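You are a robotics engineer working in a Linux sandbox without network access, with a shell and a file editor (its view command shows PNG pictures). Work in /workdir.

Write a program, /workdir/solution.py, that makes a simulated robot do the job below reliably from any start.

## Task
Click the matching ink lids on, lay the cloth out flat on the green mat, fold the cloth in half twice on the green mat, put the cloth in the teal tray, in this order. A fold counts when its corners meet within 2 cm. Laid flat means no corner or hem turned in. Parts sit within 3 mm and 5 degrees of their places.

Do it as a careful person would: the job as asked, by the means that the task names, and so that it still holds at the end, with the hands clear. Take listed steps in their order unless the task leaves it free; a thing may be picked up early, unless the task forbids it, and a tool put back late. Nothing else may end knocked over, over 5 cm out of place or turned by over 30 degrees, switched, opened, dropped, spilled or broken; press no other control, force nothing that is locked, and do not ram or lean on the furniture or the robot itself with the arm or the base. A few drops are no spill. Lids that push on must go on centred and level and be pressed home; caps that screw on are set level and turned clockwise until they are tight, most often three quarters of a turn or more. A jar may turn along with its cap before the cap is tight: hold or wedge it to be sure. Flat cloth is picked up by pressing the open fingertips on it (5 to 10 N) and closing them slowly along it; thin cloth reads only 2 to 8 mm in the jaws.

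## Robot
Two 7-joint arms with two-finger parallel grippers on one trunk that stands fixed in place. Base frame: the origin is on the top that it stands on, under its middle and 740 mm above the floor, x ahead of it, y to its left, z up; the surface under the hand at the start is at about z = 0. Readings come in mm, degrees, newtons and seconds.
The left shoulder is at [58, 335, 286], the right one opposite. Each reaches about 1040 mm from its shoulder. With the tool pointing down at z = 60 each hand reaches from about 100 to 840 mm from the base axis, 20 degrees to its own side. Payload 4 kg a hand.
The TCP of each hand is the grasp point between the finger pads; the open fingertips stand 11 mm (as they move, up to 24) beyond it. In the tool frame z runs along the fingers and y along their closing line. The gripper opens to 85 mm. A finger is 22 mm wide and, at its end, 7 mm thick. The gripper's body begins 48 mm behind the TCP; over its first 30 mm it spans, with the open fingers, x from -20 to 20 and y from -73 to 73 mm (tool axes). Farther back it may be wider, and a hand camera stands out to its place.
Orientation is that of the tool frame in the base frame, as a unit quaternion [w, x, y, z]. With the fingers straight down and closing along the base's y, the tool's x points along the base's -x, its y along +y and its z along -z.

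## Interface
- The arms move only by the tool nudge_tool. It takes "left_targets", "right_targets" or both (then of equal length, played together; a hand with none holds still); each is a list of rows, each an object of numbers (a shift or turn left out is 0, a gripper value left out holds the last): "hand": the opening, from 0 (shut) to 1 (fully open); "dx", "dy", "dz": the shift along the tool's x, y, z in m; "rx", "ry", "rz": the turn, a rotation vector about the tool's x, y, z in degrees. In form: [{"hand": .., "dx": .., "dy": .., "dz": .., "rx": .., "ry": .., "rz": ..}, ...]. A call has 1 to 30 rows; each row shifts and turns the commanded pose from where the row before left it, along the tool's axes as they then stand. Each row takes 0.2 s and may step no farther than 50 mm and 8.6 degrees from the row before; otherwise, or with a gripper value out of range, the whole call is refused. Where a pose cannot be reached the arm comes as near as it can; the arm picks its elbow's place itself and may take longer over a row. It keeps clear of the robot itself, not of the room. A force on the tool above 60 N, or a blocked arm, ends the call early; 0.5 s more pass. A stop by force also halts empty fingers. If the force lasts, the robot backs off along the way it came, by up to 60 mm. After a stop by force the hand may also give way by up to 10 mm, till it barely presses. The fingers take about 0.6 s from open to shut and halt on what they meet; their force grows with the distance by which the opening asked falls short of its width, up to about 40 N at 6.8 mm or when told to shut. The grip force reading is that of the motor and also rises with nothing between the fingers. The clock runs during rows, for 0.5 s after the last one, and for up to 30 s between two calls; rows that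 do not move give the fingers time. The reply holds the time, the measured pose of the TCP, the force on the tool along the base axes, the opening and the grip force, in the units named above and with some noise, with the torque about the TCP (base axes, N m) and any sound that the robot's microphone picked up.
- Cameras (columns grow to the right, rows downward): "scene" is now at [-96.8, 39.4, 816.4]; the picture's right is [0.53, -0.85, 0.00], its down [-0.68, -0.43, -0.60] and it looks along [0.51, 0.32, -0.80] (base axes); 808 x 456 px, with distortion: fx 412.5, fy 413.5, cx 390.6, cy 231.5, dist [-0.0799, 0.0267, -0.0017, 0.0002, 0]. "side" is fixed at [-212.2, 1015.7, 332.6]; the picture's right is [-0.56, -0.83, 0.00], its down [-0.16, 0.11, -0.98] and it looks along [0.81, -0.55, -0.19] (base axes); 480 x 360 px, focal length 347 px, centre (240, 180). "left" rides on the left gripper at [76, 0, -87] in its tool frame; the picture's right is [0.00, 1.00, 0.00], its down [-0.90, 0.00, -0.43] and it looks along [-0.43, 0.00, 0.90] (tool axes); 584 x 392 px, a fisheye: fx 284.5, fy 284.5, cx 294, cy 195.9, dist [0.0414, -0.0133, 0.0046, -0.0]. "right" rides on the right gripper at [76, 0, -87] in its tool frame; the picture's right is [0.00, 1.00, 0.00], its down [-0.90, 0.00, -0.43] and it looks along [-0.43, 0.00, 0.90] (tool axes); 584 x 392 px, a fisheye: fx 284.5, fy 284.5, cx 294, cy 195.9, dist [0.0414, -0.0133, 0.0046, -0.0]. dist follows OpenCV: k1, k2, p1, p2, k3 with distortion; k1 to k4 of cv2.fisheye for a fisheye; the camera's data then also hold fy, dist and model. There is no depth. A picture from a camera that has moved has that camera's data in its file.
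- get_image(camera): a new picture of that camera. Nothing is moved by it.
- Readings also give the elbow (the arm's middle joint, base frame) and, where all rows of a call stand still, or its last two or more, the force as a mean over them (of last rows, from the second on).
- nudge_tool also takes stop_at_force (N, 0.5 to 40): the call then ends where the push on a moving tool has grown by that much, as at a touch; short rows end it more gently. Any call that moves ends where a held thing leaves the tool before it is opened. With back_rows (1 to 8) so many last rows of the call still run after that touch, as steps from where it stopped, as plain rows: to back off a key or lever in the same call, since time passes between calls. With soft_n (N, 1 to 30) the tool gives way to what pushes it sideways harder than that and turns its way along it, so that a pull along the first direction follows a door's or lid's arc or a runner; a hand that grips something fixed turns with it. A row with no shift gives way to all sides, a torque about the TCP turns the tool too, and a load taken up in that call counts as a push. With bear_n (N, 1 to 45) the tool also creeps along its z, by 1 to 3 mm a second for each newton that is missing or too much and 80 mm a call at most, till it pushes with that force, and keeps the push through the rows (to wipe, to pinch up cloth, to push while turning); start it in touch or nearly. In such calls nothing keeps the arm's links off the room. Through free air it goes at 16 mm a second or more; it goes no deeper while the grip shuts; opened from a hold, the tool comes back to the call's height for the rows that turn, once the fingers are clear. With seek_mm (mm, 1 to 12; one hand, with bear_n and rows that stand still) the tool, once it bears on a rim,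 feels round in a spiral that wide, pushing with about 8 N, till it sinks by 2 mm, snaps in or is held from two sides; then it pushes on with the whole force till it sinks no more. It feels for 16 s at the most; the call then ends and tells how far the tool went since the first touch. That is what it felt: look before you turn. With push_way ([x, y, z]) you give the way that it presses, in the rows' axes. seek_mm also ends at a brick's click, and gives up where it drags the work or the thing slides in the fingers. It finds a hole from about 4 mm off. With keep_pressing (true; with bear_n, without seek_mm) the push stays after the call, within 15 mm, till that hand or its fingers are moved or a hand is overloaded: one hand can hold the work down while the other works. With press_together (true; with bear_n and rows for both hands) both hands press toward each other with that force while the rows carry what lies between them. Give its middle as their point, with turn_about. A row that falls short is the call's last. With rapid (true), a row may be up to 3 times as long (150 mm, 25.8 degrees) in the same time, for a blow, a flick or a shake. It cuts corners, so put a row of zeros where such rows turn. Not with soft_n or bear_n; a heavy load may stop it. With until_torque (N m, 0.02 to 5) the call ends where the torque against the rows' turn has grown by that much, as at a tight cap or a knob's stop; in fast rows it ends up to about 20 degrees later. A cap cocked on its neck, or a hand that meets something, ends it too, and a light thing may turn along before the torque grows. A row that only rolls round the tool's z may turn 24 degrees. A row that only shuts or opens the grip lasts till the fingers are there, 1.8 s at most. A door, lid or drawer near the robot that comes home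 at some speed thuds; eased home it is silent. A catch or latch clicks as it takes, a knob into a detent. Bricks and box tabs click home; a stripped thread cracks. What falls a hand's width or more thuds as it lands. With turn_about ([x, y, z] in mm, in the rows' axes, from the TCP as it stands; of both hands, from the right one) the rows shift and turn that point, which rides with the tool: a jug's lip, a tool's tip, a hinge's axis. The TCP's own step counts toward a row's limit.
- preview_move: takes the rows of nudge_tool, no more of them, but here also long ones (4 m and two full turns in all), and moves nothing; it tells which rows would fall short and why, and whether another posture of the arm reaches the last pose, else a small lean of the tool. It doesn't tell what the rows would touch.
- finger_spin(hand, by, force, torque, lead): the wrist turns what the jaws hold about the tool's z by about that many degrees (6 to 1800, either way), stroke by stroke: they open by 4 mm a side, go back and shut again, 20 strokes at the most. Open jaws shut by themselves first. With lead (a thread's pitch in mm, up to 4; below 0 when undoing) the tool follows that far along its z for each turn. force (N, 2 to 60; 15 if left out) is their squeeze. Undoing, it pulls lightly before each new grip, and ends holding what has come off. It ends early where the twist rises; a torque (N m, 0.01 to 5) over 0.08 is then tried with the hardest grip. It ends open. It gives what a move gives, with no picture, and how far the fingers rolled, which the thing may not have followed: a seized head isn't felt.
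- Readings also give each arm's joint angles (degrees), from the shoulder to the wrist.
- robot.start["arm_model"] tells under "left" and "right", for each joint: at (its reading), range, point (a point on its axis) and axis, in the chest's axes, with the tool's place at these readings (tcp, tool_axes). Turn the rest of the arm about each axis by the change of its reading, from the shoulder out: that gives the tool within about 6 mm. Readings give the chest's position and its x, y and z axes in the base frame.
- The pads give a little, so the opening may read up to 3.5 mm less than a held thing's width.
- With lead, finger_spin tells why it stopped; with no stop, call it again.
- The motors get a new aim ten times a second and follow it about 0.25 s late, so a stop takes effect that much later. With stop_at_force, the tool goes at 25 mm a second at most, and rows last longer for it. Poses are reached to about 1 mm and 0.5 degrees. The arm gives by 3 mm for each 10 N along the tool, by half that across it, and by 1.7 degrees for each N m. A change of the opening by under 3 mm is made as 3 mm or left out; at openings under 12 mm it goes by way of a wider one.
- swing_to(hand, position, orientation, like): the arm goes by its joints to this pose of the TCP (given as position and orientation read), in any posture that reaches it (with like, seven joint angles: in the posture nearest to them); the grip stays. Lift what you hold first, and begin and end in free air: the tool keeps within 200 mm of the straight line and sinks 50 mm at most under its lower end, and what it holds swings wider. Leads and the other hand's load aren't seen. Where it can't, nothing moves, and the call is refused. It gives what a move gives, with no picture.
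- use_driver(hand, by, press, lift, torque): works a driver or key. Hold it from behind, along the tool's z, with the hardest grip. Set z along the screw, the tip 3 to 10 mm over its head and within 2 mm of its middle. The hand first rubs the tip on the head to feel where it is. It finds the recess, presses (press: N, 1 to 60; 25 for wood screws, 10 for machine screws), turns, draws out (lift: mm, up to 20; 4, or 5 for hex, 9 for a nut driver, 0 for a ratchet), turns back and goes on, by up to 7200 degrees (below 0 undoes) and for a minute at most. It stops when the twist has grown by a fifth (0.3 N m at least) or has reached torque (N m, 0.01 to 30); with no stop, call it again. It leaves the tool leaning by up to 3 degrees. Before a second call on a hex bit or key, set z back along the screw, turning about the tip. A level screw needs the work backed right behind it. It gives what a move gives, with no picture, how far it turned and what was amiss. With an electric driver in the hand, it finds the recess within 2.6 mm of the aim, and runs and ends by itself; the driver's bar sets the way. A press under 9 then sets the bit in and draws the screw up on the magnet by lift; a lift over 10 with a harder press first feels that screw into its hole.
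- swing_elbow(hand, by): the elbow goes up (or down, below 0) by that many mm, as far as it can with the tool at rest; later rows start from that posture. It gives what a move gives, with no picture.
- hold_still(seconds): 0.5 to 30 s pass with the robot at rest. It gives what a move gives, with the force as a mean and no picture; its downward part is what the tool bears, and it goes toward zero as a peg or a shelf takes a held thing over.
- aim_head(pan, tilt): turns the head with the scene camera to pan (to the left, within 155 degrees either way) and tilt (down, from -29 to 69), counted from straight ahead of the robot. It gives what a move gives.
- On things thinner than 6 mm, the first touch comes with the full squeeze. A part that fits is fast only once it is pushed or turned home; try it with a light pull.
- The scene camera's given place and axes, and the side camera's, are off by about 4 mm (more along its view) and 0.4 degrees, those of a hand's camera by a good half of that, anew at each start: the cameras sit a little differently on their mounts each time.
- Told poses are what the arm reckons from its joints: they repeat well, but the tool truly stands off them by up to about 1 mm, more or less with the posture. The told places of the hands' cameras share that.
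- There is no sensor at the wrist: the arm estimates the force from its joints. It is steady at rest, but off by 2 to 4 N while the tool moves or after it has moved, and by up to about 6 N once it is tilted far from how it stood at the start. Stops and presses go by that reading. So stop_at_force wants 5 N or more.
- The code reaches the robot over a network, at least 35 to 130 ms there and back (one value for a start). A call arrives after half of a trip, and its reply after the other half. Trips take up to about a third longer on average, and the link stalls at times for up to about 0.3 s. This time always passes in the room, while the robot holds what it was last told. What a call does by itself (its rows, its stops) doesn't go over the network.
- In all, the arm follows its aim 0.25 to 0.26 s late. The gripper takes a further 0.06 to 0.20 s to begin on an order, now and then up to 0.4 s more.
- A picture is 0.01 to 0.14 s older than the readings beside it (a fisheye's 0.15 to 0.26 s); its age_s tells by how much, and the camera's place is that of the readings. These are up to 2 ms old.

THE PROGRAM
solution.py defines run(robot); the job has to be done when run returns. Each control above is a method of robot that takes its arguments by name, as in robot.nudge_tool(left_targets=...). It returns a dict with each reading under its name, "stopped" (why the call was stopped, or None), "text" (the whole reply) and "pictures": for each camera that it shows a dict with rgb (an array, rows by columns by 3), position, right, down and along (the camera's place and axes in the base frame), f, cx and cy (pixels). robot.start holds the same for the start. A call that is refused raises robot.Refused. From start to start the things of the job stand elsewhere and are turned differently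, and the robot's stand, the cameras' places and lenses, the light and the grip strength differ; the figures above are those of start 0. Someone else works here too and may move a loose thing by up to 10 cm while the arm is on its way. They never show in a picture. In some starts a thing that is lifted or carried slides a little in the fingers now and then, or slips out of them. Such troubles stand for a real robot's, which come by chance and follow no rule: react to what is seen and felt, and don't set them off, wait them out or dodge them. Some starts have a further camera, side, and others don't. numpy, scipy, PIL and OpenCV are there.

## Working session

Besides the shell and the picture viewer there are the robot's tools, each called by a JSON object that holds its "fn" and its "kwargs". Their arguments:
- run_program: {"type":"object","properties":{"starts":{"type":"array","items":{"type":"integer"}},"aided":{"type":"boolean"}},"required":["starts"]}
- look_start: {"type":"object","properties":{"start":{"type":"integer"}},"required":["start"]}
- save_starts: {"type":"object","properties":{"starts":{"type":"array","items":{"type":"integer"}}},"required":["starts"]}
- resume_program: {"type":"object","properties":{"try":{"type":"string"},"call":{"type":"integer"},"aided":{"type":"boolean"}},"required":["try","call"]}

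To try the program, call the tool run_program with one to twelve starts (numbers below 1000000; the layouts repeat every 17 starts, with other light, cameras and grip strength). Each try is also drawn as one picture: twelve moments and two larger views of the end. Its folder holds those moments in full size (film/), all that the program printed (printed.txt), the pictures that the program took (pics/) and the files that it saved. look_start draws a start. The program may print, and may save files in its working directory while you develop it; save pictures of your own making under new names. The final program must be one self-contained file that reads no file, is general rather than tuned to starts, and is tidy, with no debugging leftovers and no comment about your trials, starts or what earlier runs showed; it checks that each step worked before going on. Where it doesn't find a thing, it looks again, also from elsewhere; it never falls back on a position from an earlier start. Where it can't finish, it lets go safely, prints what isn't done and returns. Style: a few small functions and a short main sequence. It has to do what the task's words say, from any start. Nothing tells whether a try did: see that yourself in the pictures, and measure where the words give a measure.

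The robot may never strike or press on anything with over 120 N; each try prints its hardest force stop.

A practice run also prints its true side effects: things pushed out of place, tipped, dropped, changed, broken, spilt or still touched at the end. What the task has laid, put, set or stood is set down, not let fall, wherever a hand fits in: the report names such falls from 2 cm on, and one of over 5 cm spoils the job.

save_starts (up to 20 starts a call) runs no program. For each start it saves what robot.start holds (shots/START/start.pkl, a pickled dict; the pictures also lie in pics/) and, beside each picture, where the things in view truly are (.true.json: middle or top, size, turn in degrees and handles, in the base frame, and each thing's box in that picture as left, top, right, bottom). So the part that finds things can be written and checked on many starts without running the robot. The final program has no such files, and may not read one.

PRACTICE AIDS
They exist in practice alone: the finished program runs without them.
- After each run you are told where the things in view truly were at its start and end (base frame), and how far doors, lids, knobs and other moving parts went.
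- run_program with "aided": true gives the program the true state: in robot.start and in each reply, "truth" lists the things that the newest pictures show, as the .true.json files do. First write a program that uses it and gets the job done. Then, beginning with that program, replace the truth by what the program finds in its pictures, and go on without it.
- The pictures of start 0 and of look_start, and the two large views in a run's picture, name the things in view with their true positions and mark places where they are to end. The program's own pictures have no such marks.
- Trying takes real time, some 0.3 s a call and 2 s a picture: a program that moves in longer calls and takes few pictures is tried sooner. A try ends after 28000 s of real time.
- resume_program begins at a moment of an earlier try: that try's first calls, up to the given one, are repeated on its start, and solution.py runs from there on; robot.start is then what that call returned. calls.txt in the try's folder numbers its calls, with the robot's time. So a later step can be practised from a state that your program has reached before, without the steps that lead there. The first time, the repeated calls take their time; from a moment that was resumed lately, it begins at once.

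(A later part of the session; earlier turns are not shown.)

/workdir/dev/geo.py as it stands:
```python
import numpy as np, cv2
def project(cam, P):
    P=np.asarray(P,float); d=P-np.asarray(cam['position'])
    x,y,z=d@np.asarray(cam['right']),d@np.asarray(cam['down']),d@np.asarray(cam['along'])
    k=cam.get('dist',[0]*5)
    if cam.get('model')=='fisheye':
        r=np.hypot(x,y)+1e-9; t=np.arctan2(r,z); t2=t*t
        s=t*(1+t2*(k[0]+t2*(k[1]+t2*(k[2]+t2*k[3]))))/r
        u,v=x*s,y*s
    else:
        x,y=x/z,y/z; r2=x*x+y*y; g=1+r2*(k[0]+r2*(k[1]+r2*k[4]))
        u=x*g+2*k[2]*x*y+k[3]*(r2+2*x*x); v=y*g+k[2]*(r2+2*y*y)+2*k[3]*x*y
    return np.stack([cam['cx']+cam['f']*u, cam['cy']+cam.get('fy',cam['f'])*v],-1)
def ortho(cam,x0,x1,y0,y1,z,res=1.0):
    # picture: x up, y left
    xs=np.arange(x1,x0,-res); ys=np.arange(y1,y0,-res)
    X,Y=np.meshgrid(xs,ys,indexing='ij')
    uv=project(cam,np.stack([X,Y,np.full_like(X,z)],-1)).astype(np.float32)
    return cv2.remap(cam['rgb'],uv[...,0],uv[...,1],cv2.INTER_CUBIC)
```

{"fn": "run_program", "kwargs": {"starts": [0,1,2,4,5,6,8,9,10,11,14,3], "aided": true}}

```text
start 0: the program ran to its end; ended at 206 s after 106 calls; force stops 0; side effects: none; picture: runs/037_start0/film.png
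truly, at the start (base frame, mm): ink pad block middle [408.0, 327.0, 13.0], turned -143.0 degrees; red ink pad lid middle [235.0, 298.0, 8.0], turned -52.0 degrees; green ink pad lid middle [386.0, 438.0, 8.0], turned -139.0 degrees; blue ink pad lid middle [290.0, 369.0, 8.0], turned 104.0 degrees; cloth middle [532.0, 186.0, 18.0], its own corners [[568.0, 146.0, 3.0], [477.0, 78.0, 9.0], [415.0, 255.0, 1.0], [614.0, 254.0, 40.0]], 28% lying open; green mat top [677.0, 500.0, 2.0], turned -135.0 degrees; cloth tray top [847.0, 781.0, 4.0], turned -138.0 degrees
truly, at the end (base frame, mm): ink pad block middle [405.0, 325.0, 13.0], turned -142.0 degrees; red ink pad lid middle [235.0, 298.0, 8.0], turned -52.0 degrees; green ink pad lid middle [386.0, 438.0, 8.0], turned -139.0 degrees; blue ink pad lid middle [290.0, 369.0, 8.0], turned 104.0 degrees; cloth middle [608.0, 481.0, 4.0], its own corners [[816.0, 462.0, 3.0], [615.0, 275.0, 1.0], [424.0, 483.0, 3.0], [600.0, 686.0, 1.0]], 96% lying open; green mat top [677.0, 500.0, 2.0], turned -135.0 degrees; cloth tray top [847.0, 781.0, 4.0], turned -138.0 degrees

start 1: the program ran to its end; ended at 192 s after 103 calls; force stops 0; side effects: none; picture: runs/037_start1/film.png
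truly, at the start (base frame, mm): ink pad block middle [363.0, 317.0, 13.0], turned 52.0 degrees; red ink pad lid middle [507.0, 352.0, 8.0], turned 130.0 degrees; green ink pad lid middle [449.0, 441.0, 9.0], turned -60.0 degrees; blue ink pad lid middle [233.0, 311.0, 8.0], turned -33.0 degrees; cloth middle [550.0, 144.0, 18.0], its own corners [[617.0, 91.0, 1.0], [548.0, 20.0, 1.0], [426.0, 128.0, 15.0], [573.0, 268.0, 2.0]], 36% lying open; green mat top [677.0, 500.0, 2.0], turned -135.0 degrees; cloth tray top [901.0, 737.0, 4.0], turned -135.0 degrees
truly, at the end (base frame, mm): ink pad block middle [363.0, 317.0, 13.0], turned 52.0 degrees; red ink pad lid middle [506.0, 346.0, 8.0], turned 134.0 degrees; green ink pad lid middle [426.0, 425.0, 8.0], turned -45.0 degrees; blue ink pad lid middle [233.0, 311.0, 8.0], turned -33.0 degrees; cloth middle [685.0, 399.0, 3.0], its own corners [[893.0, 393.0, 1.0], [681.0, 237.0, 1.0], [479.0, 399.0, 1.0], [667.0, 598.0, 18.0]], 97% lying open; green mat top [677.0, 500.0, 2.0], turned -135.0 degrees; cloth tray top [901.0, 737.0, 4.0], turned -135.0 degrees

start 2: the program ran to its end; ended at 166 s after 74 calls; force stops 1, the hardest at 60 N; side effects: none; picture: runs/037_start2/film.png
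truly, at the start (base frame, mm): ink pad block middle [448.0, 412.0, 14.0], turned -151.0 degrees; red ink pad lid middle [294.0, 367.0, 8.0], turned -138.0 degrees; green ink pad lid middle [371.0, 479.0, 8.0], turned 5.0 degrees; blue ink pad lid middle [190.0, 344.0, 8.0], turned -15.0 degrees; cloth middle [503.0, 239.0, 19.0], its own corners [[552.0, 176.0, 1.0], [464.0, 150.0, 3.0], [380.0, 269.0, 22.0], [561.0, 263.0, 3.0]], 23% lying open; green mat top [641.0, 535.0, 2.0], turned -135.0 degrees; cloth tray top [830.0, 792.0, 4.0], turned -133.0 degrees
truly, at the end (base frame, mm): ink pad block middle [366.0, 371.0, 13.0], turned -151.0 degrees; red ink pad lid middle [249.0, 353.0, 8.0], turned -173.0 degrees; green ink pad lid middle [371.0, 479.0, 8.0], turned 5.0 degrees; blue ink pad lid middle [190.0, 344.0, 8.0], turned -15.0 degrees; cloth middle [553.0, 151.0, 8.0], its own corners [[661.0, 196.0, 1.0], [600.0, -34.0, 1.0], [365.0, 162.0, 3.0], [542.0, 270.0, 1.0]], 71% lying open; green mat top [641.0, 535.0, 2.0], turned -135.0 degrees; cloth tray top [830.0, 792.0, 4.0], turned -133.0 degrees

start 4: the program ran to its end; ended at 189 s after 103 calls; force stops 0; side effects: none; picture: runs/037_start4/film.png
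truly, at the start (base frame, mm): ink pad block middle [404.0, 295.0, 13.0], turned -137.0 degrees; red ink pad lid middle [287.0, 338.0, 8.0], turned 115.0 degrees; green ink pad lid middle [426.0, 419.0, 8.0], turned -146.0 degrees; blue ink pad lid middle [328.0, 399.0, 8.0], turned 117.0 degrees; cloth middle [553.0, 163.0, 17.0], its own corners [[583.0, 116.0, 3.0], [492.0, 55.0, 20.0], [439.0, 244.0, 17.0], [622.0, 190.0, 38.0]], 26% lying open; green mat top [677.0, 500.0, 2.0], turned -135.0 degrees; cloth tray top [878.0, 755.0, 4.0], turned -138.0 degrees
truly, at the end (base frame, mm): ink pad block middle [404.0, 295.0, 13.0], turned -137.0 degrees; red ink pad lid middle [287.0, 338.0, 8.0], turned 115.0 degrees; green ink pad lid middle [426.0, 419.0, 8.0], turned -146.0 degrees; blue ink pad lid middle [328.0, 399.0, 8.0], turned 117.0 degrees; cloth middle [686.0, 394.0, 3.0], its own corners [[892.0, 408.0, 1.0], [724.0, 200.0, 16.0], [482.0, 387.0, 1.0], [656.0, 596.0, 4.0]], 98% lying open; green mat top [677.0, 500.0, 2.0], turned -135.0 degrees; cloth tray top [878.0, 755.0, 4.0], turned -138.0 degrees

start 5: the program ran to its end; ended at 197 s after 94 calls; force stops 0; side effects: none; picture: runs/037_start5/film.png
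truly, at the start (base frame, mm): ink pad block middle [419.0, 309.0, 13.0], turned -136.0 degrees; red ink pad lid middle [306.0, 335.0, 8.0], turned 18.0 degrees; green ink pad lid middle [405.0, 440.0, 8.0], turned -148.0 degrees; blue ink pad lid middle [335.0, 404.0, 8.0], turned 142.0 degrees; cloth middle [570.0, 156.0, 17.0], its own corners [[628.0, 110.0, 1.0], [542.0, 54.0, 1.0], [456.0, 177.0, 9.0], [624.0, 246.0, 3.0]], 33% lying open; green mat top [677.0, 500.0, 2.0], turned -135.0 degrees; cloth tray top [885.0, 737.0, 4.0], turned -135.0 degrees
truly, at the end (base frame, mm): ink pad block middle [419.0, 309.0, 13.0], turned -136.0 degrees; red ink pad lid middle [306.0, 335.0, 8.0], turned 18.0 degrees; green ink pad lid middle [405.0, 440.0, 8.0], turned -148.0 degrees; blue ink pad lid middle [335.0, 404.0, 8.0], turned 142.0 degrees; cloth middle [719.0, 404.0, 4.0], its own corners [[878.0, 440.0, 1.0], [717.0, 240.0, 9.0], [516.0, 404.0, 10.0], [700.0, 609.0, 3.0]], 90% lying open; green mat top [677.0, 500.0, 2.0], turned -135.0 degrees; cloth tray top [885.0, 737.0, 4.0], turned -135.0 degrees

start 6: the program ran to its end; ended at 106 s after 46 calls; force stops 0; side effects: none; picture: runs/037_start6/film.png
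truly, at the start (base frame, mm): ink pad block middle [422.0, 308.0, 13.0], turned -132.0 degrees; red ink pad lid middle [294.0, 296.0, 8.0], turned -1.0 degrees; green ink pad lid middle [398.0, 469.0, 8.0], turned -170.0 degrees; blue ink pad lid middle [345.0, 378.0, 8.0], turned -127.0 degrees; cloth middle [510.0, 174.0, 19.0], its own corners [[578.0, 130.0, 1.0], [493.0, 73.0, 1.0], [384.0, 180.0, 1.0], [574.0, 274.0, 2.0]], 32% lying open; green mat top [677.0, 500.0, 2.0], turned -135.0 degrees; cloth tray top [897.0, 734.0, 4.0], turned -132.0 degrees
truly, at the end (base frame, mm): ink pad block middle [422.0, 308.0, 13.0], turned -132.0 degrees; red ink pad lid middle [294.0, 296.0, 8.0], turned -1.0 degrees; green ink pad lid middle [398.0, 469.0, 8.0], turned -170.0 degrees; blue ink pad lid middle [345.0, 378.0, 8.0], turned -127.0 degrees; cloth middle [636.0, 479.0, 3.0], its own corners [[845.0, 471.0, 3.0], [654.0, 275.0, 3.0], [427.0, 489.0, 3.0], [617.0, 685.0, 5.0]], 100% lying open; green mat top [677.0, 500.0, 2.0], turned -135.0 degrees; cloth tray top [897.0, 734.0, 4.0], turned -132.0 degrees

start 8: the program ran to its end; ended at 161 s after 65 calls; force stops 0; side effects: none; picture: runs/037_start8/film.png
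truly, at the start (base frame, mm): ink pad block middle [417.0, 302.0, 13.0], turned -133.0 degrees; red ink pad lid middle [298.0, 323.0, 8.0], turned 101.0 degrees; green ink pad lid middle [417.0, 412.0, 8.0], turned 107.0 degrees; blue ink pad lid middle [339.0, 392.0, 8.0], turned -154.0 degrees; cloth middle [592.0, 162.0, 18.0], its own corners [[632.0, 98.0, 1.0], [537.0, 74.0, 1.0], [471.0, 209.0, 1.0], [685.0, 295.0, 20.0]], 32% lying open; green mat top [677.0, 500.0, 2.0], turned -135.0 degrees; cloth tray top [893.0, 745.0, 4.0], turned -135.0 degrees
truly, at the end (base frame, mm): ink pad block middle [417.0, 302.0, 13.0], turned -133.0 degrees; red ink pad lid middle [298.0, 323.0, 8.0], turned 101.0 degrees; green ink pad lid middle [417.0, 412.0, 8.0], turned 107.0 degrees; blue ink pad lid middle [339.0, 392.0, 8.0], turned -154.0 degrees; cloth middle [713.0, 423.0, 5.0], its own corners [[894.0, 410.0, 1.0], [675.0, 254.0, 3.0], [509.0, 457.0, 3.0], [732.0, 622.0, 3.0]], 87% lying open; green mat top [677.0, 500.0, 2.0], turned -135.0 degrees; cloth tray top [893.0, 745.0, 4.0], turned -135.0 degrees

start 9: the program ran to its end; ended at 227 s after 118 calls; force stops 0; side effects: none; picture: runs/037_start9/film.png
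truly, at the start (base frame, mm): ink pad block middle [502.0, 384.0, 14.0], turned -114.0 degrees; red ink pad lid middle [327.0, 316.0, 8.0], turned -136.0 degrees; green ink pad lid middle [408.0, 451.0, 8.0], turned 137.0 degrees; blue ink pad lid middle [285.0, 251.0, 8.0], turned -65.0 degrees; cloth middle [538.0, 204.0, 19.0], its own corners [[587.0, 141.0, 1.0], [499.0, 115.0, 3.0], [416.0, 234.0, 22.0], [596.0, 227.0, 3.0]], 23% lying open; green mat top [677.0, 500.0, 2.0], turned -135.0 degrees; cloth tray top [885.0, 737.0, 4.0], turned -135.0 degrees
truly, at the end (base frame, mm): ink pad block middle [381.0, 360.0, 13.0], turned -114.0 degrees; red ink pad lid middle [304.0, 318.0, 8.0], turned -133.0 degrees; green ink pad lid middle [370.0, 452.0, 8.0], turned 156.0 degrees; blue ink pad lid middle [285.0, 251.0, 8.0], turned -65.0 degrees; cloth middle [740.0, 358.0, 3.0], its own corners [[901.0, 398.0, 1.0], [731.0, 200.0, 13.0], [536.0, 351.0, 3.0], [717.0, 562.0, 3.0]], 89% lying open; green mat top [677.0, 500.0, 2.0], turned -135.0 degrees; cloth tray top [885.0, 737.0, 4.0], turned -135.0 degrees

start 10: the program ran to its end; ended at 202 s after 99 calls; force stops 0; side effects: none; picture: runs/037_start10/film.png
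truly, at the start (base frame, mm): ink pad block middle [513.0, 379.0, 14.0], turned -152.0 degrees; red ink pad lid middle [368.0, 305.0, 8.0], turned -86.0 degrees; green ink pad lid middle [391.0, 399.0, 8.0], turned -25.0 degrees; blue ink pad lid middle [271.0, 349.0, 8.0], turned 145.0 degrees; cloth middle [538.0, 204.0, 19.0], its own corners [[587.0, 141.0, 1.0], [499.0, 115.0, 3.0], [416.0, 234.0, 22.0], [596.0, 227.0, 3.0]], 23% lying open; green mat top [677.0, 500.0, 2.0], turned -135.0 degrees; cloth tray top [885.0, 737.0, 4.0], turned -135.0 degrees
truly, at the end (base frame, mm): ink pad block middle [388.0, 328.0, 13.0], turned -156.0 degrees; red ink pad lid middle [290.0, 268.0, 8.0], turned -66.0 degrees; green ink pad lid middle [374.0, 405.0, 8.0], turned -31.0 degrees; blue ink pad lid middle [271.0, 349.0, 8.0], turned 145.0 degrees; cloth middle [540.0, 422.0, 5.0], its own corners [[737.0, 434.0, 3.0], [559.0, 244.0, 20.0], [402.0, 444.0, 1.0], [483.0, 612.0, 2.0]], 81% lying open; green mat top [677.0, 500.0, 2.0], turned -135.0 degrees; cloth tray top [885.0, 737.0, 4.0], turned -135.0 degrees

start 11: the program ran to its end; ended at 207 s after 109 calls; force stops 0; side effects: none; picture: runs/037_start11/film.png
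truly, at the start (base frame, mm): ink pad block middle [373.0, 261.0, 13.0], turned -135.0 degrees; red ink pad lid middle [254.0, 317.0, 8.0], turned 170.0 degrees; green ink pad lid middle [352.0, 401.0, 8.0], turned -54.0 degrees; blue ink pad lid middle [328.0, 337.0, 8.0], turned -130.0 degrees; cloth middle [542.0, 132.0, 21.0], its own corners [[608.0, 92.0, 3.0], [525.0, 32.0, 1.0], [418.0, 123.0, 15.0], [590.0, 238.0, 2.0]], 28% lying open; green mat top [641.0, 464.0, 2.0], turned -135.0 degrees; cloth tray top [840.0, 727.0, 4.0], turned -136.0 degrees
truly, at the end (base frame, mm): ink pad block middle [373.0, 261.0, 13.0], turned -135.0 degrees; red ink pad lid middle [254.0, 317.0, 8.0], turned 170.0 degrees; green ink pad lid middle [352.0, 401.0, 8.0], turned -54.0 degrees; blue ink pad lid middle [328.0, 337.0, 8.0], turned -130.0 degrees; cloth middle [526.0, 526.0, -6.0], its own corners [[729.0, 516.0, 3.0], [534.0, 322.0, 3.0], [362.0, 503.0, -63.0], [544.0, 702.0, -58.0]], 85% lying open; green mat top [641.0, 464.0, 2.0], turned -135.0 degrees; cloth tray top [840.0, 727.0, 4.0], turned -136.0 degrees

start 14: the program ran to its end; ended at 171 s after 85 calls; force stops 0; side effects: none; picture: runs/037_start14/film.png
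truly, at the start (base frame, mm): ink pad block middle [311.0, 273.0, 13.0], turned 50.0 degrees; red ink pad lid middle [243.0, 337.0, 8.0], turned -35.0 degrees; green ink pad lid middle [328.0, 430.0, 8.0], turned -135.0 degrees; blue ink pad lid middle [281.0, 387.0, 8.0], turned -133.0 degrees; cloth middle [468.0, 204.0, 19.0], its own corners [[517.0, 141.0, 1.0], [428.0, 115.0, 3.0], [345.0, 234.0, 22.0], [525.0, 227.0, 3.0]], 23% lying open; green mat top [606.0, 500.0, 2.0], turned -135.0 degrees; cloth tray top [783.0, 780.0, 4.0], turned -137.0 degrees
truly, at the end (base frame, mm): ink pad block middle [311.0, 273.0, 13.0], turned 50.0 degrees; red ink pad lid middle [243.0, 337.0, 8.0], turned -35.0 degrees; green ink pad lid middle [328.0, 430.0, 8.0], turned -135.0 degrees; blue ink pad lid middle [281.0, 387.0, 8.0], turned -133.0 degrees; cloth middle [549.0, 466.0, 4.0], its own corners [[756.0, 450.0, 3.0], [549.0, 271.0, 6.0], [346.0, 484.0, 3.0], [536.0, 669.0, 3.0]], 96% lying open; green mat top [606.0, 500.0, 2.0], turned -135.0 degrees; cloth tray top [783.0, 780.0, 4.0], turned -137.0 degrees

start 3: the program ran to its end; ended at 117 s after 52 calls; force stops 0; side effects: none; picture: runs/037_start3/film.png
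truly, at the start (base frame, mm): ink pad block middle [356.0, 371.0, 13.0], turned -134.0 degrees; red ink pad lid middle [211.0, 338.0, 8.0], turned -61.0 degrees; green ink pad lid middle [330.0, 474.0, 8.0], turned -105.0 degrees; blue ink pad lid middle [279.0, 420.0, 8.0], turned 149.0 degrees; cloth middle [541.0, 203.0, 19.0], its own corners [[579.0, 148.0, 1.0], [493.0, 109.0, 1.0], [429.0, 236.0, 1.0], [623.0, 327.0, 4.0]], 33% lying open; green mat top [641.0, 535.0, 2.0], turned -135.0 degrees; cloth tray top [822.0, 819.0, 4.0], turned -135.0 degrees
truly, at the end (base frame, mm): ink pad block middle [356.0, 371.0, 13.0], turned -134.0 degrees; red ink pad lid middle [211.0, 338.0, 8.0], turned -61.0 degrees; green ink pad lid middle [330.0, 474.0, 8.0], turned -105.0 degrees; blue ink pad lid middle [279.0, 420.0, 8.0], turned 149.0 degrees; cloth middle [635.0, 465.0, 13.0], its own corners [[770.0, 491.0, 18.0], [603.0, 359.0, 8.0], [462.0, 446.0, 3.0], [634.0, 620.0, 3.0]], 61% lying open; green mat top [641.0, 535.0, 2.0], turned -135.0 degrees; cloth tray top [822.0, 819.0, 4.0], turned -135.0 degrees
```

```bash
cd /workdir; for d in $(ls -d runs/037_* | sort -t t -k3 -n); do echo "== $d $(grep -E "PARAM" $d/log.txt | cut -c33-)"; grep -E "PASS|GRIP|SPAN|FAIL|FLAT|ELBOW|leant|meet" $d/log.txt | sed 's/.*\(leant\|would meet\)/\1/' | cut -c1-100 | tr '\n' ';'; echo; done; python3 dev/grid.py 037 left,side 210 0,1,2,3,4,5 -9:
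```

```text
== runs/037_start0  'inset': 15, 'opening': 50, 'slack': 22}
PASS [-1.0, 0.0] [[-418.0, -164.0], [-346.0, -16.0]];GRIP [2.2, 4.4];SPAN 230;PASS [0.0, -1.0] [[-515.0, -292.0], [-290.0, -305.0]];GRIP [2.2, 2.2];SPAN 217.0;[27] ELBOW right [-58.7, -1.1, 63.8] [-6.9, -22.4, 70.2] [-52.8, -4.2, 67.8] [81.7, 61.2, 41.1, 28.9;PASS [0.0, 1.0] [[59.0, 137.0], [-174.0, 144.0]];GRIP [1.5, 4.4];SPAN 217.0;FAILED the cloth does not lie flat;
== runs/037_start1  'inset': 15, 'opening': 50, 'slack': 22}
PASS [-1.0, 0.0] [[-411.0, -246.0], [-414.0, -88.0]];GRIP [3.2, 2.8];SPAN 175.0;PASS [0.0, 1.0] [[-317.0, -79.0], [-510.0, -103.0]];GRIP [4.8, 6.4];SPAN 217.0;PASS [0.0, -1.0] [[-181.0, 39.0], [43.0, 28.0]];GRIP [2.3, 2.3];SPAN 217.0;FAILED the cloth does not lie flat;
== runs/037_start2  'inset': 15, 'opening': 42, 'slack': 5}
PASS [-1.0, 0.0] [[-373.0, -149.0], [-355.0, -15.0]];GRIP [7.5, 2.7];SPAN 192.8;PASS [1.0, 0.0] [[-380.0, -291.0], [-341.0, -107.0]];GRIP [4.8, 3.7];SPAN 179.4;PASS [0.0, -1.0] [[-419.0, -346.0], [-226.0, -258.0]];leant on something, up to 23 N', 'stops so far: 1, the hardest at 60 N', 'stopped in row 9 (right ha;leant on something, up to 22 N', 'stops so far: 2, the hardest at 60 N', 'stopped in row 2 (right ha;leant on something, up to 49 N', 'stops so far: 3, the hardest at 60 N', 'stopped in row 3 (right ha;GRIP [37.7, 38.4];leant on something, up to 27 N', 'stops so far: 4, the hardest at 60 N', 'stopped in row 2 (right ha;SPAN 206.2;[58] ELBOW right [-72.3, 5.2, 48.1] [-4.7, -20.8, 71.0] [-58.4, -2.9, 64.1] [86.8, 63.6, 47.0, 29.2,;FAILED the cloth does not lie flat;
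== runs/037_start3  'inset': 30, 'opening': 50, 'slack': 22}
PASS [-1.0, 0.0] [[-381.0, -202.0], [-340.0, -75.0]];GRIP [7.7, 2.4];SPAN 174.0;PASS [0.0, 1.0] [[-331.0, -106.0], [-520.0, -117.0]];GRIP [0.0, 4.8];PASS [0.0, -1.0] [[-520.0, -256.0], [-372.0, -277.0]];GRIP [4.8, 6.8];SPAN 158.1;[44] ELBOW right [-48.8, -2.5, 60.2] [-3.8, -16.3, 60.4] [-37.7, -5.6, 64.0] [83.2, 64.8, 35.5, 25.2;FAILED the cloth does not lie flat;
== runs/037_start4  'inset': 15, 'opening': 50, 'slack': 5}
PASS [-1.0, 0.0] [[-420.0, -193.0], [-339.0, -34.0]];GRIP [4.8, 2.4];SPAN 230;PASS [0.0, 1.0] [[-314.0, -110.0], [-524.0, -86.0]];GRIP [3.1, 2.4];SPAN 234.0;PASS [0.0, -1.0] [[-205.0, -151.0], [12.0, -176.0]];GRIP [2.9, 4.3];SPAN 234.0;FAILED the cloth does not lie flat;
== runs/037_start5  'inset': 30, 'opening': 42, 'slack': 5}
PASS [-1.0, 0.0] [[-404.0, -228.0], [-359.0, -73.0]];GRIP [6.9, 4.3];SPAN 168.0;PASS [0.0, 1.0] [[-327.0, -66.0], [-509.0, -95.0]];GRIP [3.3, 2.3];SPAN 187.8;PASS [0.0, -1.0] [[-172.0, -122.0], [52.0, -101.0]];GRIP [3.6, 2.3];SPAN 234.0;[72] ELBOW right [-45.4, -9.7, 75.9] [-7.3, -23.5, 73.0] [-38.6, -13.6, 80.1] [79.0, 59.3, 27.0, 30.;FAILED the cloth does not lie flat;
== runs/037_start6  'inset': 15, 'opening': 42, 'slack': 22}
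PASS [-1.0, 0.0] [[-425.0, -169.0], [-406.0, -17.0]];GRIP [3.0, 3.7];SPAN 230;PASS [0.0, 1.0] [[-299.0, -61.0], [-521.0, -74.0]];GRIP [1.9, 4.1];SPAN 217.0;FLAT;
== runs/037_start8  'inset': 30, 'opening': 42, 'slack': 22}
PASS [-1.0, 0.0] [[-379.0, -213.0], [-336.0, -80.0]];GRIP [8.2, 2.0];SPAN 161.3;PASS [0.0, 1.0] [[-312.0, -138.0], [-526.0, -114.0]];GRIP [2.3, 2.7];SPAN 217.0;PASS [0.0, -1.0] [[-114.0, -97.0], [88.0, -101.0]];GRIP [6.6, 2.7];SPAN 217.0;FAILED the cloth does not lie flat;
== runs/037_start9  'inset': 22, 'opening': 42, 'slack': 5}
PASS [-1.0, 0.0] [[-375.0, -150.0], [-356.0, -15.0]];GRIP [12.9, 11.1];SPAN 230;PASS [0.0, 1.0] [[-320.0, -123.0], [-546.0, -100.0]];GRIP [2.4, 2.7];SPAN 234.0;PASS [0.0, -1.0] [[-181.0, 33.0], [47.0, 23.0]];GRIP [2.7, 3.3];SPAN 234.0;FAILED the cloth does not lie flat;
== runs/037_start10  'inset': 30, 'opening': 42, 'slack': 22}
PASS [-1.0, 0.0] [[-373.0, -149.0], [-356.0, -14.0]];GRIP [3.6, 4.4];SPAN 177.9;PASS [0.0, -1.0] [[-497.0, -274.0], [-431.0, -295.0]];GRIP [8.0, 4.1];SPAN 176.4;[38] ELBOW right [-49.9, -3.7, 63.9] [-6.1, -20.0, 63.8] [-38.1, -9.6, 71.0] [79.1, 61.2, 31.5, 26.9;PASS [0.0, 1.0] [[67.0, 47.0], [-130.0, 72.0]];GRIP [4.4, 3.2];SPAN 217.0;FAILED the cloth does not lie flat;
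== runs/037_start11  'inset': 15, 'opening': 50, 'slack': 5}
PASS [-1.0, 0.0] [[-376.0, -221.0], [-375.0, -85.0]];GRIP [5.2, 5.2];SPAN 230;PASS [0.0, -1.0] [[-517.0, -306.0], [-290.0, -281.0]];GRIP [4.0, 2.3];SPAN 234.0;PASS [0.0, 1.0] [[71.0, 14.0], [-162.0, 3.0]];GRIP [8.8, 4.3];SPAN 234.0;FAILED the cloth does not lie flat;
== runs/037_start14  'inset': 30, 'opening': 50, 'slack': 22}
PASS [-1.0, 0.0] [[-370.0, -147.0], [-353.0, -16.0]];GRIP [12.0, 3.6];SPAN 177.0;PASS [0.0, 1.0] [[-335.0, -127.0], [-501.0, -108.0]];GRIP [3.2, 5.2];SPAN 154.5;PASS [0.0, -1.0] [[-118.0, -97.0], [20.0, -107.0]];GRIP [5.2, 3.6];SPAN 217.0;FAILED the cloth does not lie flat;
```

View /tmp/a.png

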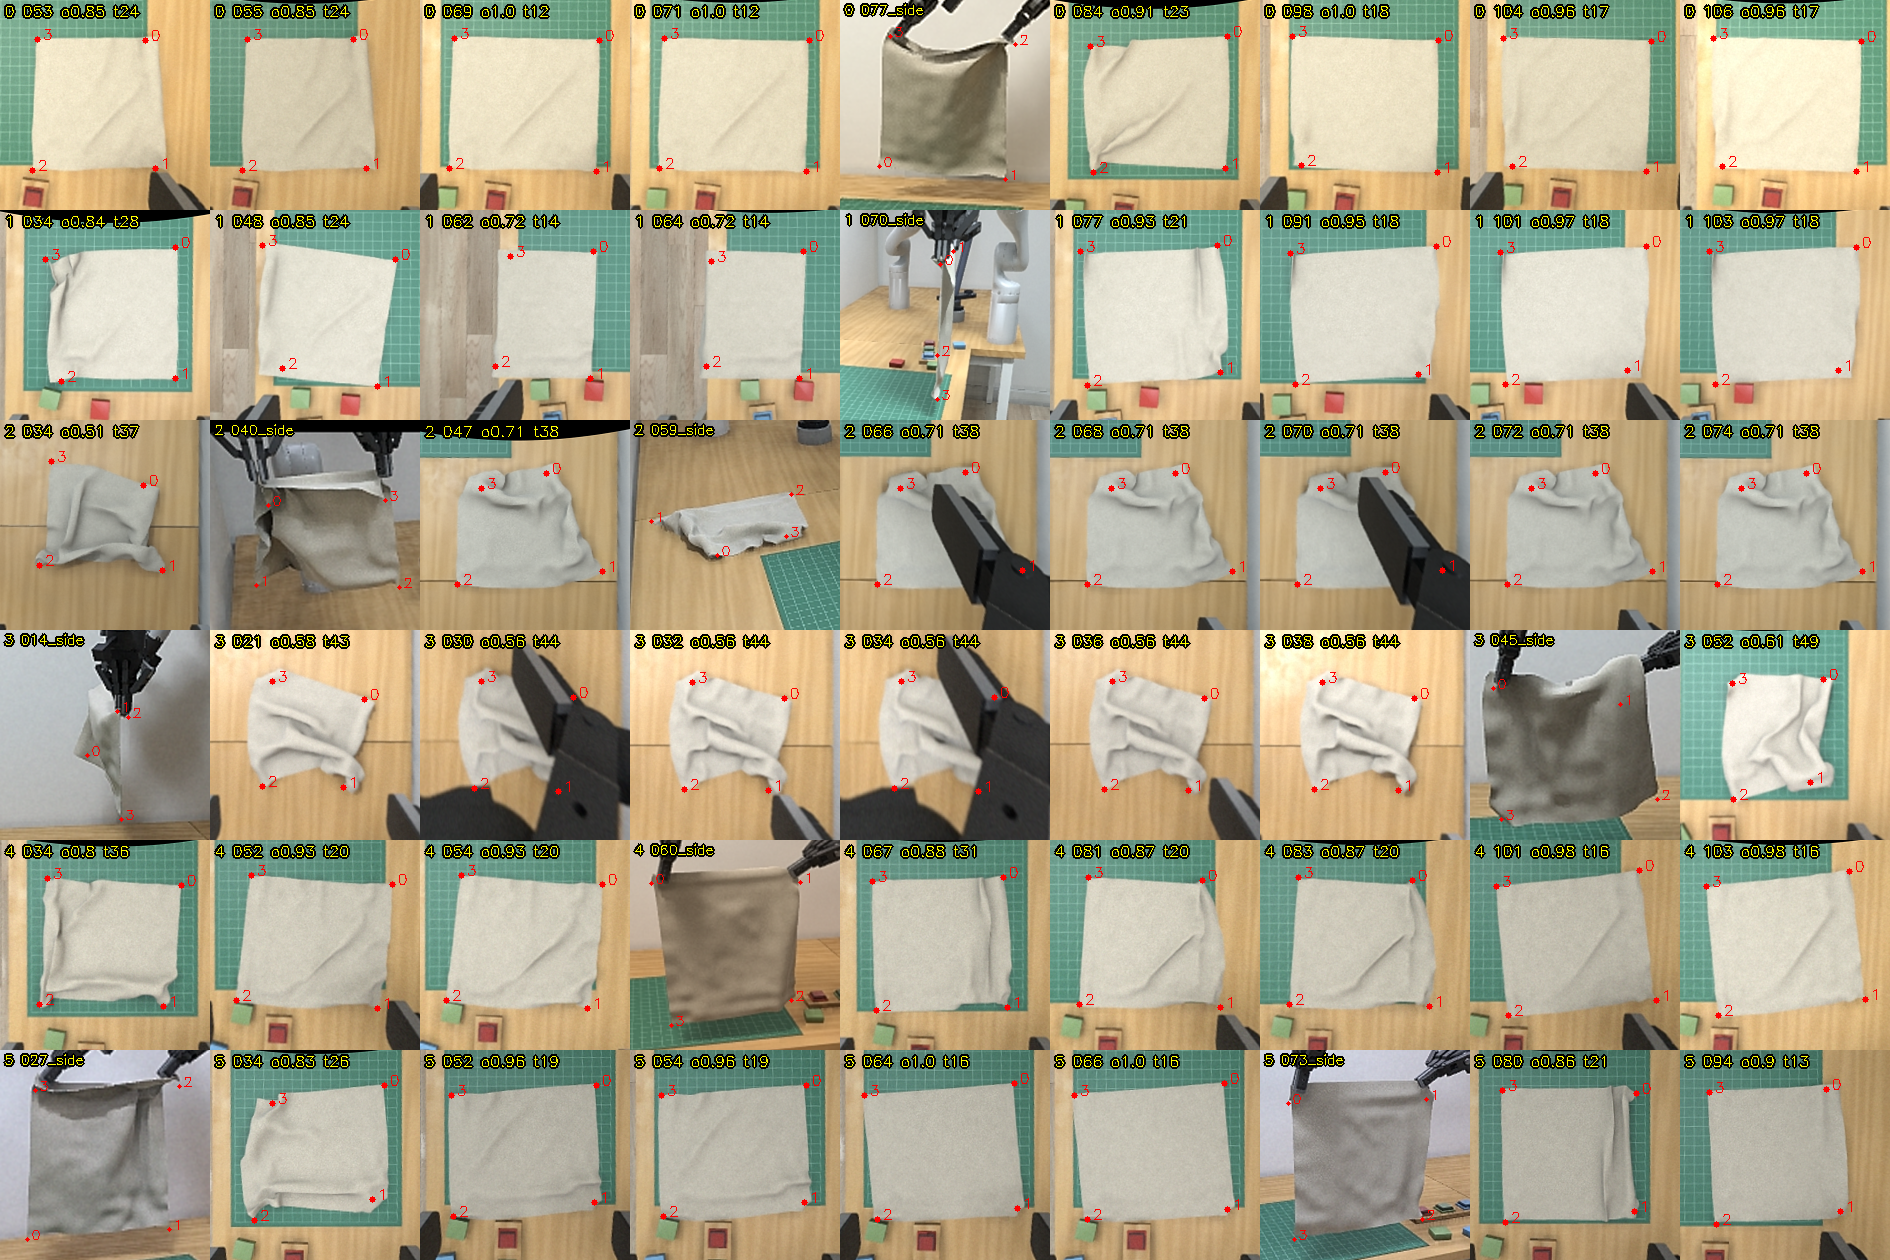

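```bash
cd /workdir; ls; ls dev; wc -l dev/*.py; cat dev/build.sh; cat dev/core.py
```

```text
__pycache__
dev
pics
runs
shots
solution.py
start0
build.sh
cloth.py
colstat.py
core.py
crop.py
e1.py
e2.py
e3.py
e4.py
e5.py
e6.py
e7.py
e8.py
e8b.py
e9.py
fake.py
geo.py
grid.py
hand.py
last.sh
lastlooks.sh
lib.py
lids.py
load.py
m1.py
padgeo.py
sheet.py
table.py
tlid.py
tmask.py
top.py
trim.py
ttable.py
vision.py
  273 dev/cloth.py
   28 dev/colstat.py
  192 dev/core.py
   17 dev/crop.py
   19 dev/e1.py
   41 dev/e2.py
   34 dev/e3.py
   43 dev/e4.py
   13 dev/e5.py
   35 dev/e6.py
   37 dev/e7.py
   36 dev/e8.py
   36 dev/e8b.py
   26 dev/e9.py
   31 dev/fake.py
   19 dev/geo.py
   24 dev/grid.py
  141 dev/hand.py
  135 dev/lib.py
  233 dev/lids.py
    4 dev/load.py
   17 dev/m1.py
   22 dev/padgeo.py
   19 dev/sheet.py
   95 dev/table.py
   30 dev/tlid.py
   12 dev/tmask.py
   33 dev/top.py
   11 dev/trim.py
   29 dev/ttable.py
   87 dev/vision.py
 1772 total
cd /workdir; cat dev/core.py dev/vision.py dev/lids.py dev/table.py dev/cloth.py "$@" > solution.py; python3 -m py_compile solution.py && wc -l solution.py
import pickle  #DBG
import time  #DBG
from itertools import combinations, product

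import cv2
import numpy as np
from scipy import ndimage, optimize
from scipy.spatial.transform import Rotation

_log = open('log.txt', 'w')  #DBG
def log(*a): _log.write(' '.join(str(np.round(v, 1).tolist() if isinstance(v, (np.ndarray, float)) else v) for v in a) + '\n'); _log.flush()  #DBG

L, R = 'left', 'right'
SHOULDER = {L: np.array([58., 335., 286.]), R: np.array([58., -335., 286.])}
WRIST_BACK = 310            # from the TCP to the wrist, mm
UPPER_ARM, FOREARM = 420, 314
REACH = (256, 720)          # usable distance of the wrist from the shoulder, mm
FINGERTIP = 24              # how far the shut fingertips stand beyond the TCP, mm


class Trouble(Exception):
    """A step did not go as it should."""


# ---------------------------------------------------------------- geometry

def unit(v):
    return np.asarray(v, float) / np.linalg.norm(v)


def way(degrees):
    return np.array([np.cos(np.radians(degrees)), np.sin(np.radians(degrees))])


def heading(v):
    return np.degrees(np.arctan2(v[1], v[0]))


def wrap(angle, period=360):
    return (angle + period / 2) % period - period / 2


def gap(a, b):
    return np.linalg.norm(np.subtract(a, b), axis=-1)


def attitude(yaw, tilt, roll=0.0):
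    """Fingers down with the camera on the side yaw; tilt leans the fingertips to that side."""
    return Rotation.from_euler('ZYX', [yaw, -tilt, 180 + roll], degrees=True)


def pose(xy, z, yaw, tilt=0.0, beyond=FINGERTIP):
    """The pose (x, y, z, yaw, tilt, roll) whose point so far beyond the TCP lies at xy, z."""
    tcp = np.array([*xy, z]) - attitude(yaw, tilt).apply([0, 0, beyond])
    return np.array([*tcp, yaw, tilt, 0.0])


def wrist(hand, p):
    """Where the wrist is in pose p, seen from the shoulder."""
    return p[:3] - attitude(*p[3:]).apply([0, 0, WRIST_BACK]) - SHOULDER[hand]


def elbow_circle(w):
    """The middle of the circle on which the elbow lies for a wrist at w, and the way to its top."""
    along = (w @ w + UPPER_ARM ** 2 - FOREARM ** 2) / (2 * w @ w) * w
    return along, unit([0, 0, 1] - w[2] * w / (w @ w)) * np.sqrt(max(UPPER_ARM ** 2 - along @ along, 1))


def reaches(hand, p):
    """Whether the arm can take pose p with its elbow up and its wrist not bent too far."""
    w = wrist(hand, p)
    bend = unit(w - sum(elbow_circle(w))) @ attitude(*p[3:]).apply([0, 0, 1])
    return REACH[0] <= np.linalg.norm(w) <= REACH[1] and abs(wrap(p[3] - heading(w))) < 135 and bend > -0.2


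def unwound(hand, p):
    """The same pose, its yaw counted so that the last joint stays within its range."""
    outward = heading(wrist(hand, p))
    return np.array([*p[:3], outward + wrap(p[3] - outward), *p[4:]])


def kept_in_reach(hand, p):
    """Pose p, shifted level towards or away from the shoulder if the arm can't get there."""
    w = wrist(hand, p)
    span = np.clip(np.linalg.norm(w), REACH[0] - 2, REACH[1] + 6)
    level = unit(w[:2]) * np.sqrt(max(span ** 2 - w[2] ** 2, 1))
    return p + np.r_[level - w[:2], 0, 0, 0, 0]


def row(a, b, opening):
    """The row of nudge_tool that leads from pose a to pose b."""
    back = attitude(*a[3:]).inv()
    values = [*back.apply((b - a)[:3]) / 1000, *(back * attitude(*b[3:])).as_rotvec(degrees=True)]
    step = dict(zip(('dx', 'dy', 'dz', 'rx', 'ry', 'rz'), map(float, values)))
    return step if opening is None else {**step, 'hand': float(opening) / 85}


# ---------------------------------------------------------------- the arms

class Arms:
    """The robot, with the poses that its hands were last told to take."""

    def __init__(self, robot):
        self.robot = robot
        self.reading = robot.start
        self.aim = {hand: self.pose(hand) for hand in SHOULDER}
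        self.heard = ''
        self.n = 0  #DBG
        self.truth = {t['name']: t for t in robot.start.get('truth', [])}  #DBG
        self.rng = np.random.default_rng(int(abs(robot.start['left_position'][0] * 1000 + robot.start['right_position'][2] * 10 + robot.start['left_position'][1] * 77)))  #DBG

    def pose(self, hand):
        w, x, y, z = self.reading[hand + '_orientation']
        yaw, pitch, roll = Rotation.from_quat([x, y, z, w]).as_euler('ZYX', degrees=True)
        return unwound(hand, np.array([*self.reading[hand + '_position'], yaw, -pitch, wrap(roll - 180)]))

    def tip(self, hand):
        p = self.pose(hand)
        return p[:3] + attitude(*p[3:]).apply([0, 0, FINGERTIP])

    def opening(self, hand):
        return self.reading[hand + '_grip_width']

    def look(self, camera):
        reply = self.robot.get_image(camera=camera)  #DBG
        self.n += 1  #DBG
        self.truth.update({t['name']: t for t in reply.get('truth', [])})  #DBG
        c = self.truth.get('cloth', {})  #DBG
        log(f'[{self.n}] picture {camera}', c.get('own_corners'), c.get('lies_open'), c.get('top_z'))  #DBG
        pickle.dump((reply['pictures'][camera], self.truth, {k: v for k, v in self.reading.items() if k not in ('pictures', 'truth', 'arm_model')}), open(f'look{self.n:03d}_{camera}.pkl', 'wb'))  #DBG
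        return reply['pictures'][camera]  #DBG
        return self.robot.get_image(camera=camera)['pictures'][camera]

    def nudge(self, rows, **options):
        self.reading = self.robot.nudge_tool(**{hand + '_targets': rows[hand] for hand in rows}, **options)
        self.heard += ''.join(line for line in self.reading['text'].splitlines() if line.startswith('heard'))
        self.n += 1  #DBG
        r = self.reading  #DBG
        log(f"[{self.n}] t={r['time_s']}", *[f"{h[0]} n={len(rows[h])} p={np.round(self.pose(h), 1).tolist()} F={r[h + '_force']} w={r[h + '_grip_width']} gf={r[h + '_finger_force']}" for h in rows], [l[:170] for l in r['text'].split('\n') if not l.startswith(('left_', 'right_', 'left joints', 'right joints', 'time_s', 'chest', 'head'))] or '')  #DBG

    def move(self, *stages, step=45.0, **options):
        """Pass through the stages, each {hand: pose or (pose, opening)}; true if the hands arrived."""
        rows = {hand: [] for hand in stages[0]}
        for stage in stages:
            goals = {hand: goal if isinstance(goal, tuple) else (goal, None) for hand, goal in stage.items()}
            for poses in self._path({hand: unwound(hand, p) for hand, (p, _) in goals.items()}, step):
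                for hand, p in poses.items():
                    rows[hand].append(row(self.aim[hand], p, goals[hand][1]))
                    self.aim[hand] = p
        for first in range(0, len(rows[hand]), 30):
            self.nudge({hand: rows[hand][first:first + 30] for hand in rows}, **options)
            if self.reading['stopped']:
                break
        astray = [hand for hand in rows if self.reading['stopped'] or self._astray(hand)]
        for hand in astray:
            log('   resync', hand, self.pose(hand) - self.aim[hand])  #DBG
            self.aim[hand] = self.pose(hand)
        return not astray

    def go(self, hand, *goals, **options):
        return self.move(*({hand: goal} for goal in goals), **options)

    def ease(self, hand):
        """Take the push off a hand that bears on something, leaving it where it is."""
        push = max(self.reading[hand + '_force'][2] - 3, 0)
        self.aim[hand] = self.pose(hand) - [0, 0, 0.3 * push, 0, 0, 0]
        self.go(hand, self.pose(hand))
        self.aim[hand] = self.pose(hand)

    def raise_elbows(self):
        """Bring back up an elbow that has swung out sideways, where it could meet the room."""
        for hand in SHOULDER:
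            middle, top = elbow_circle(wrist(hand, self.pose(hand)))
            elbow = self.reading[hand + '_elbow'] - SHOULDER[hand] - middle
            if unit(elbow) @ unit(top) < 0.9:
                self.reading = self.robot.swing_elbow(hand=hand, by=float(max(top[2] - elbow[2], 10)))
                self.n += 1  #DBG
                log(f'[{self.n}] ELBOW', hand, elbow, top, self.reading[hand + '_elbow'] - SHOULDER[hand] - middle, self.reading[hand + '_joint angles'], self.reading['text'][-300:].replace('\n', ' '))  #DBG

    def _astray(self, hand):
        give = 3 + 0.5 * np.linalg.norm(self.reading[hand + '_force'])
        return np.abs(self.pose(hand) - self.aim[hand]).max() > give

    def _path(self, goals, step):
        """Evenly spaced poses from the present aims to the goals, none too far from the one before."""
        for count in range(1, 400):
            path = [{hand: kept_in_reach(hand, self.aim[hand] + (goal - self.aim[hand]) * t)
                     for hand, goal in goals.items()} for t in np.linspace(0, 1, count + 1)[1:]]
            moves = np.diff([[self.aim[hand] for hand in goals]] + [list(p.values()) for p in path], axis=0)
            if np.linalg.norm(moves[..., :3], axis=-1).max() <= step and np.linalg.norm(moves[..., 3:], axis=-1).max() <= 8:
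                return path
        raise Trouble('no way to that pose')
```

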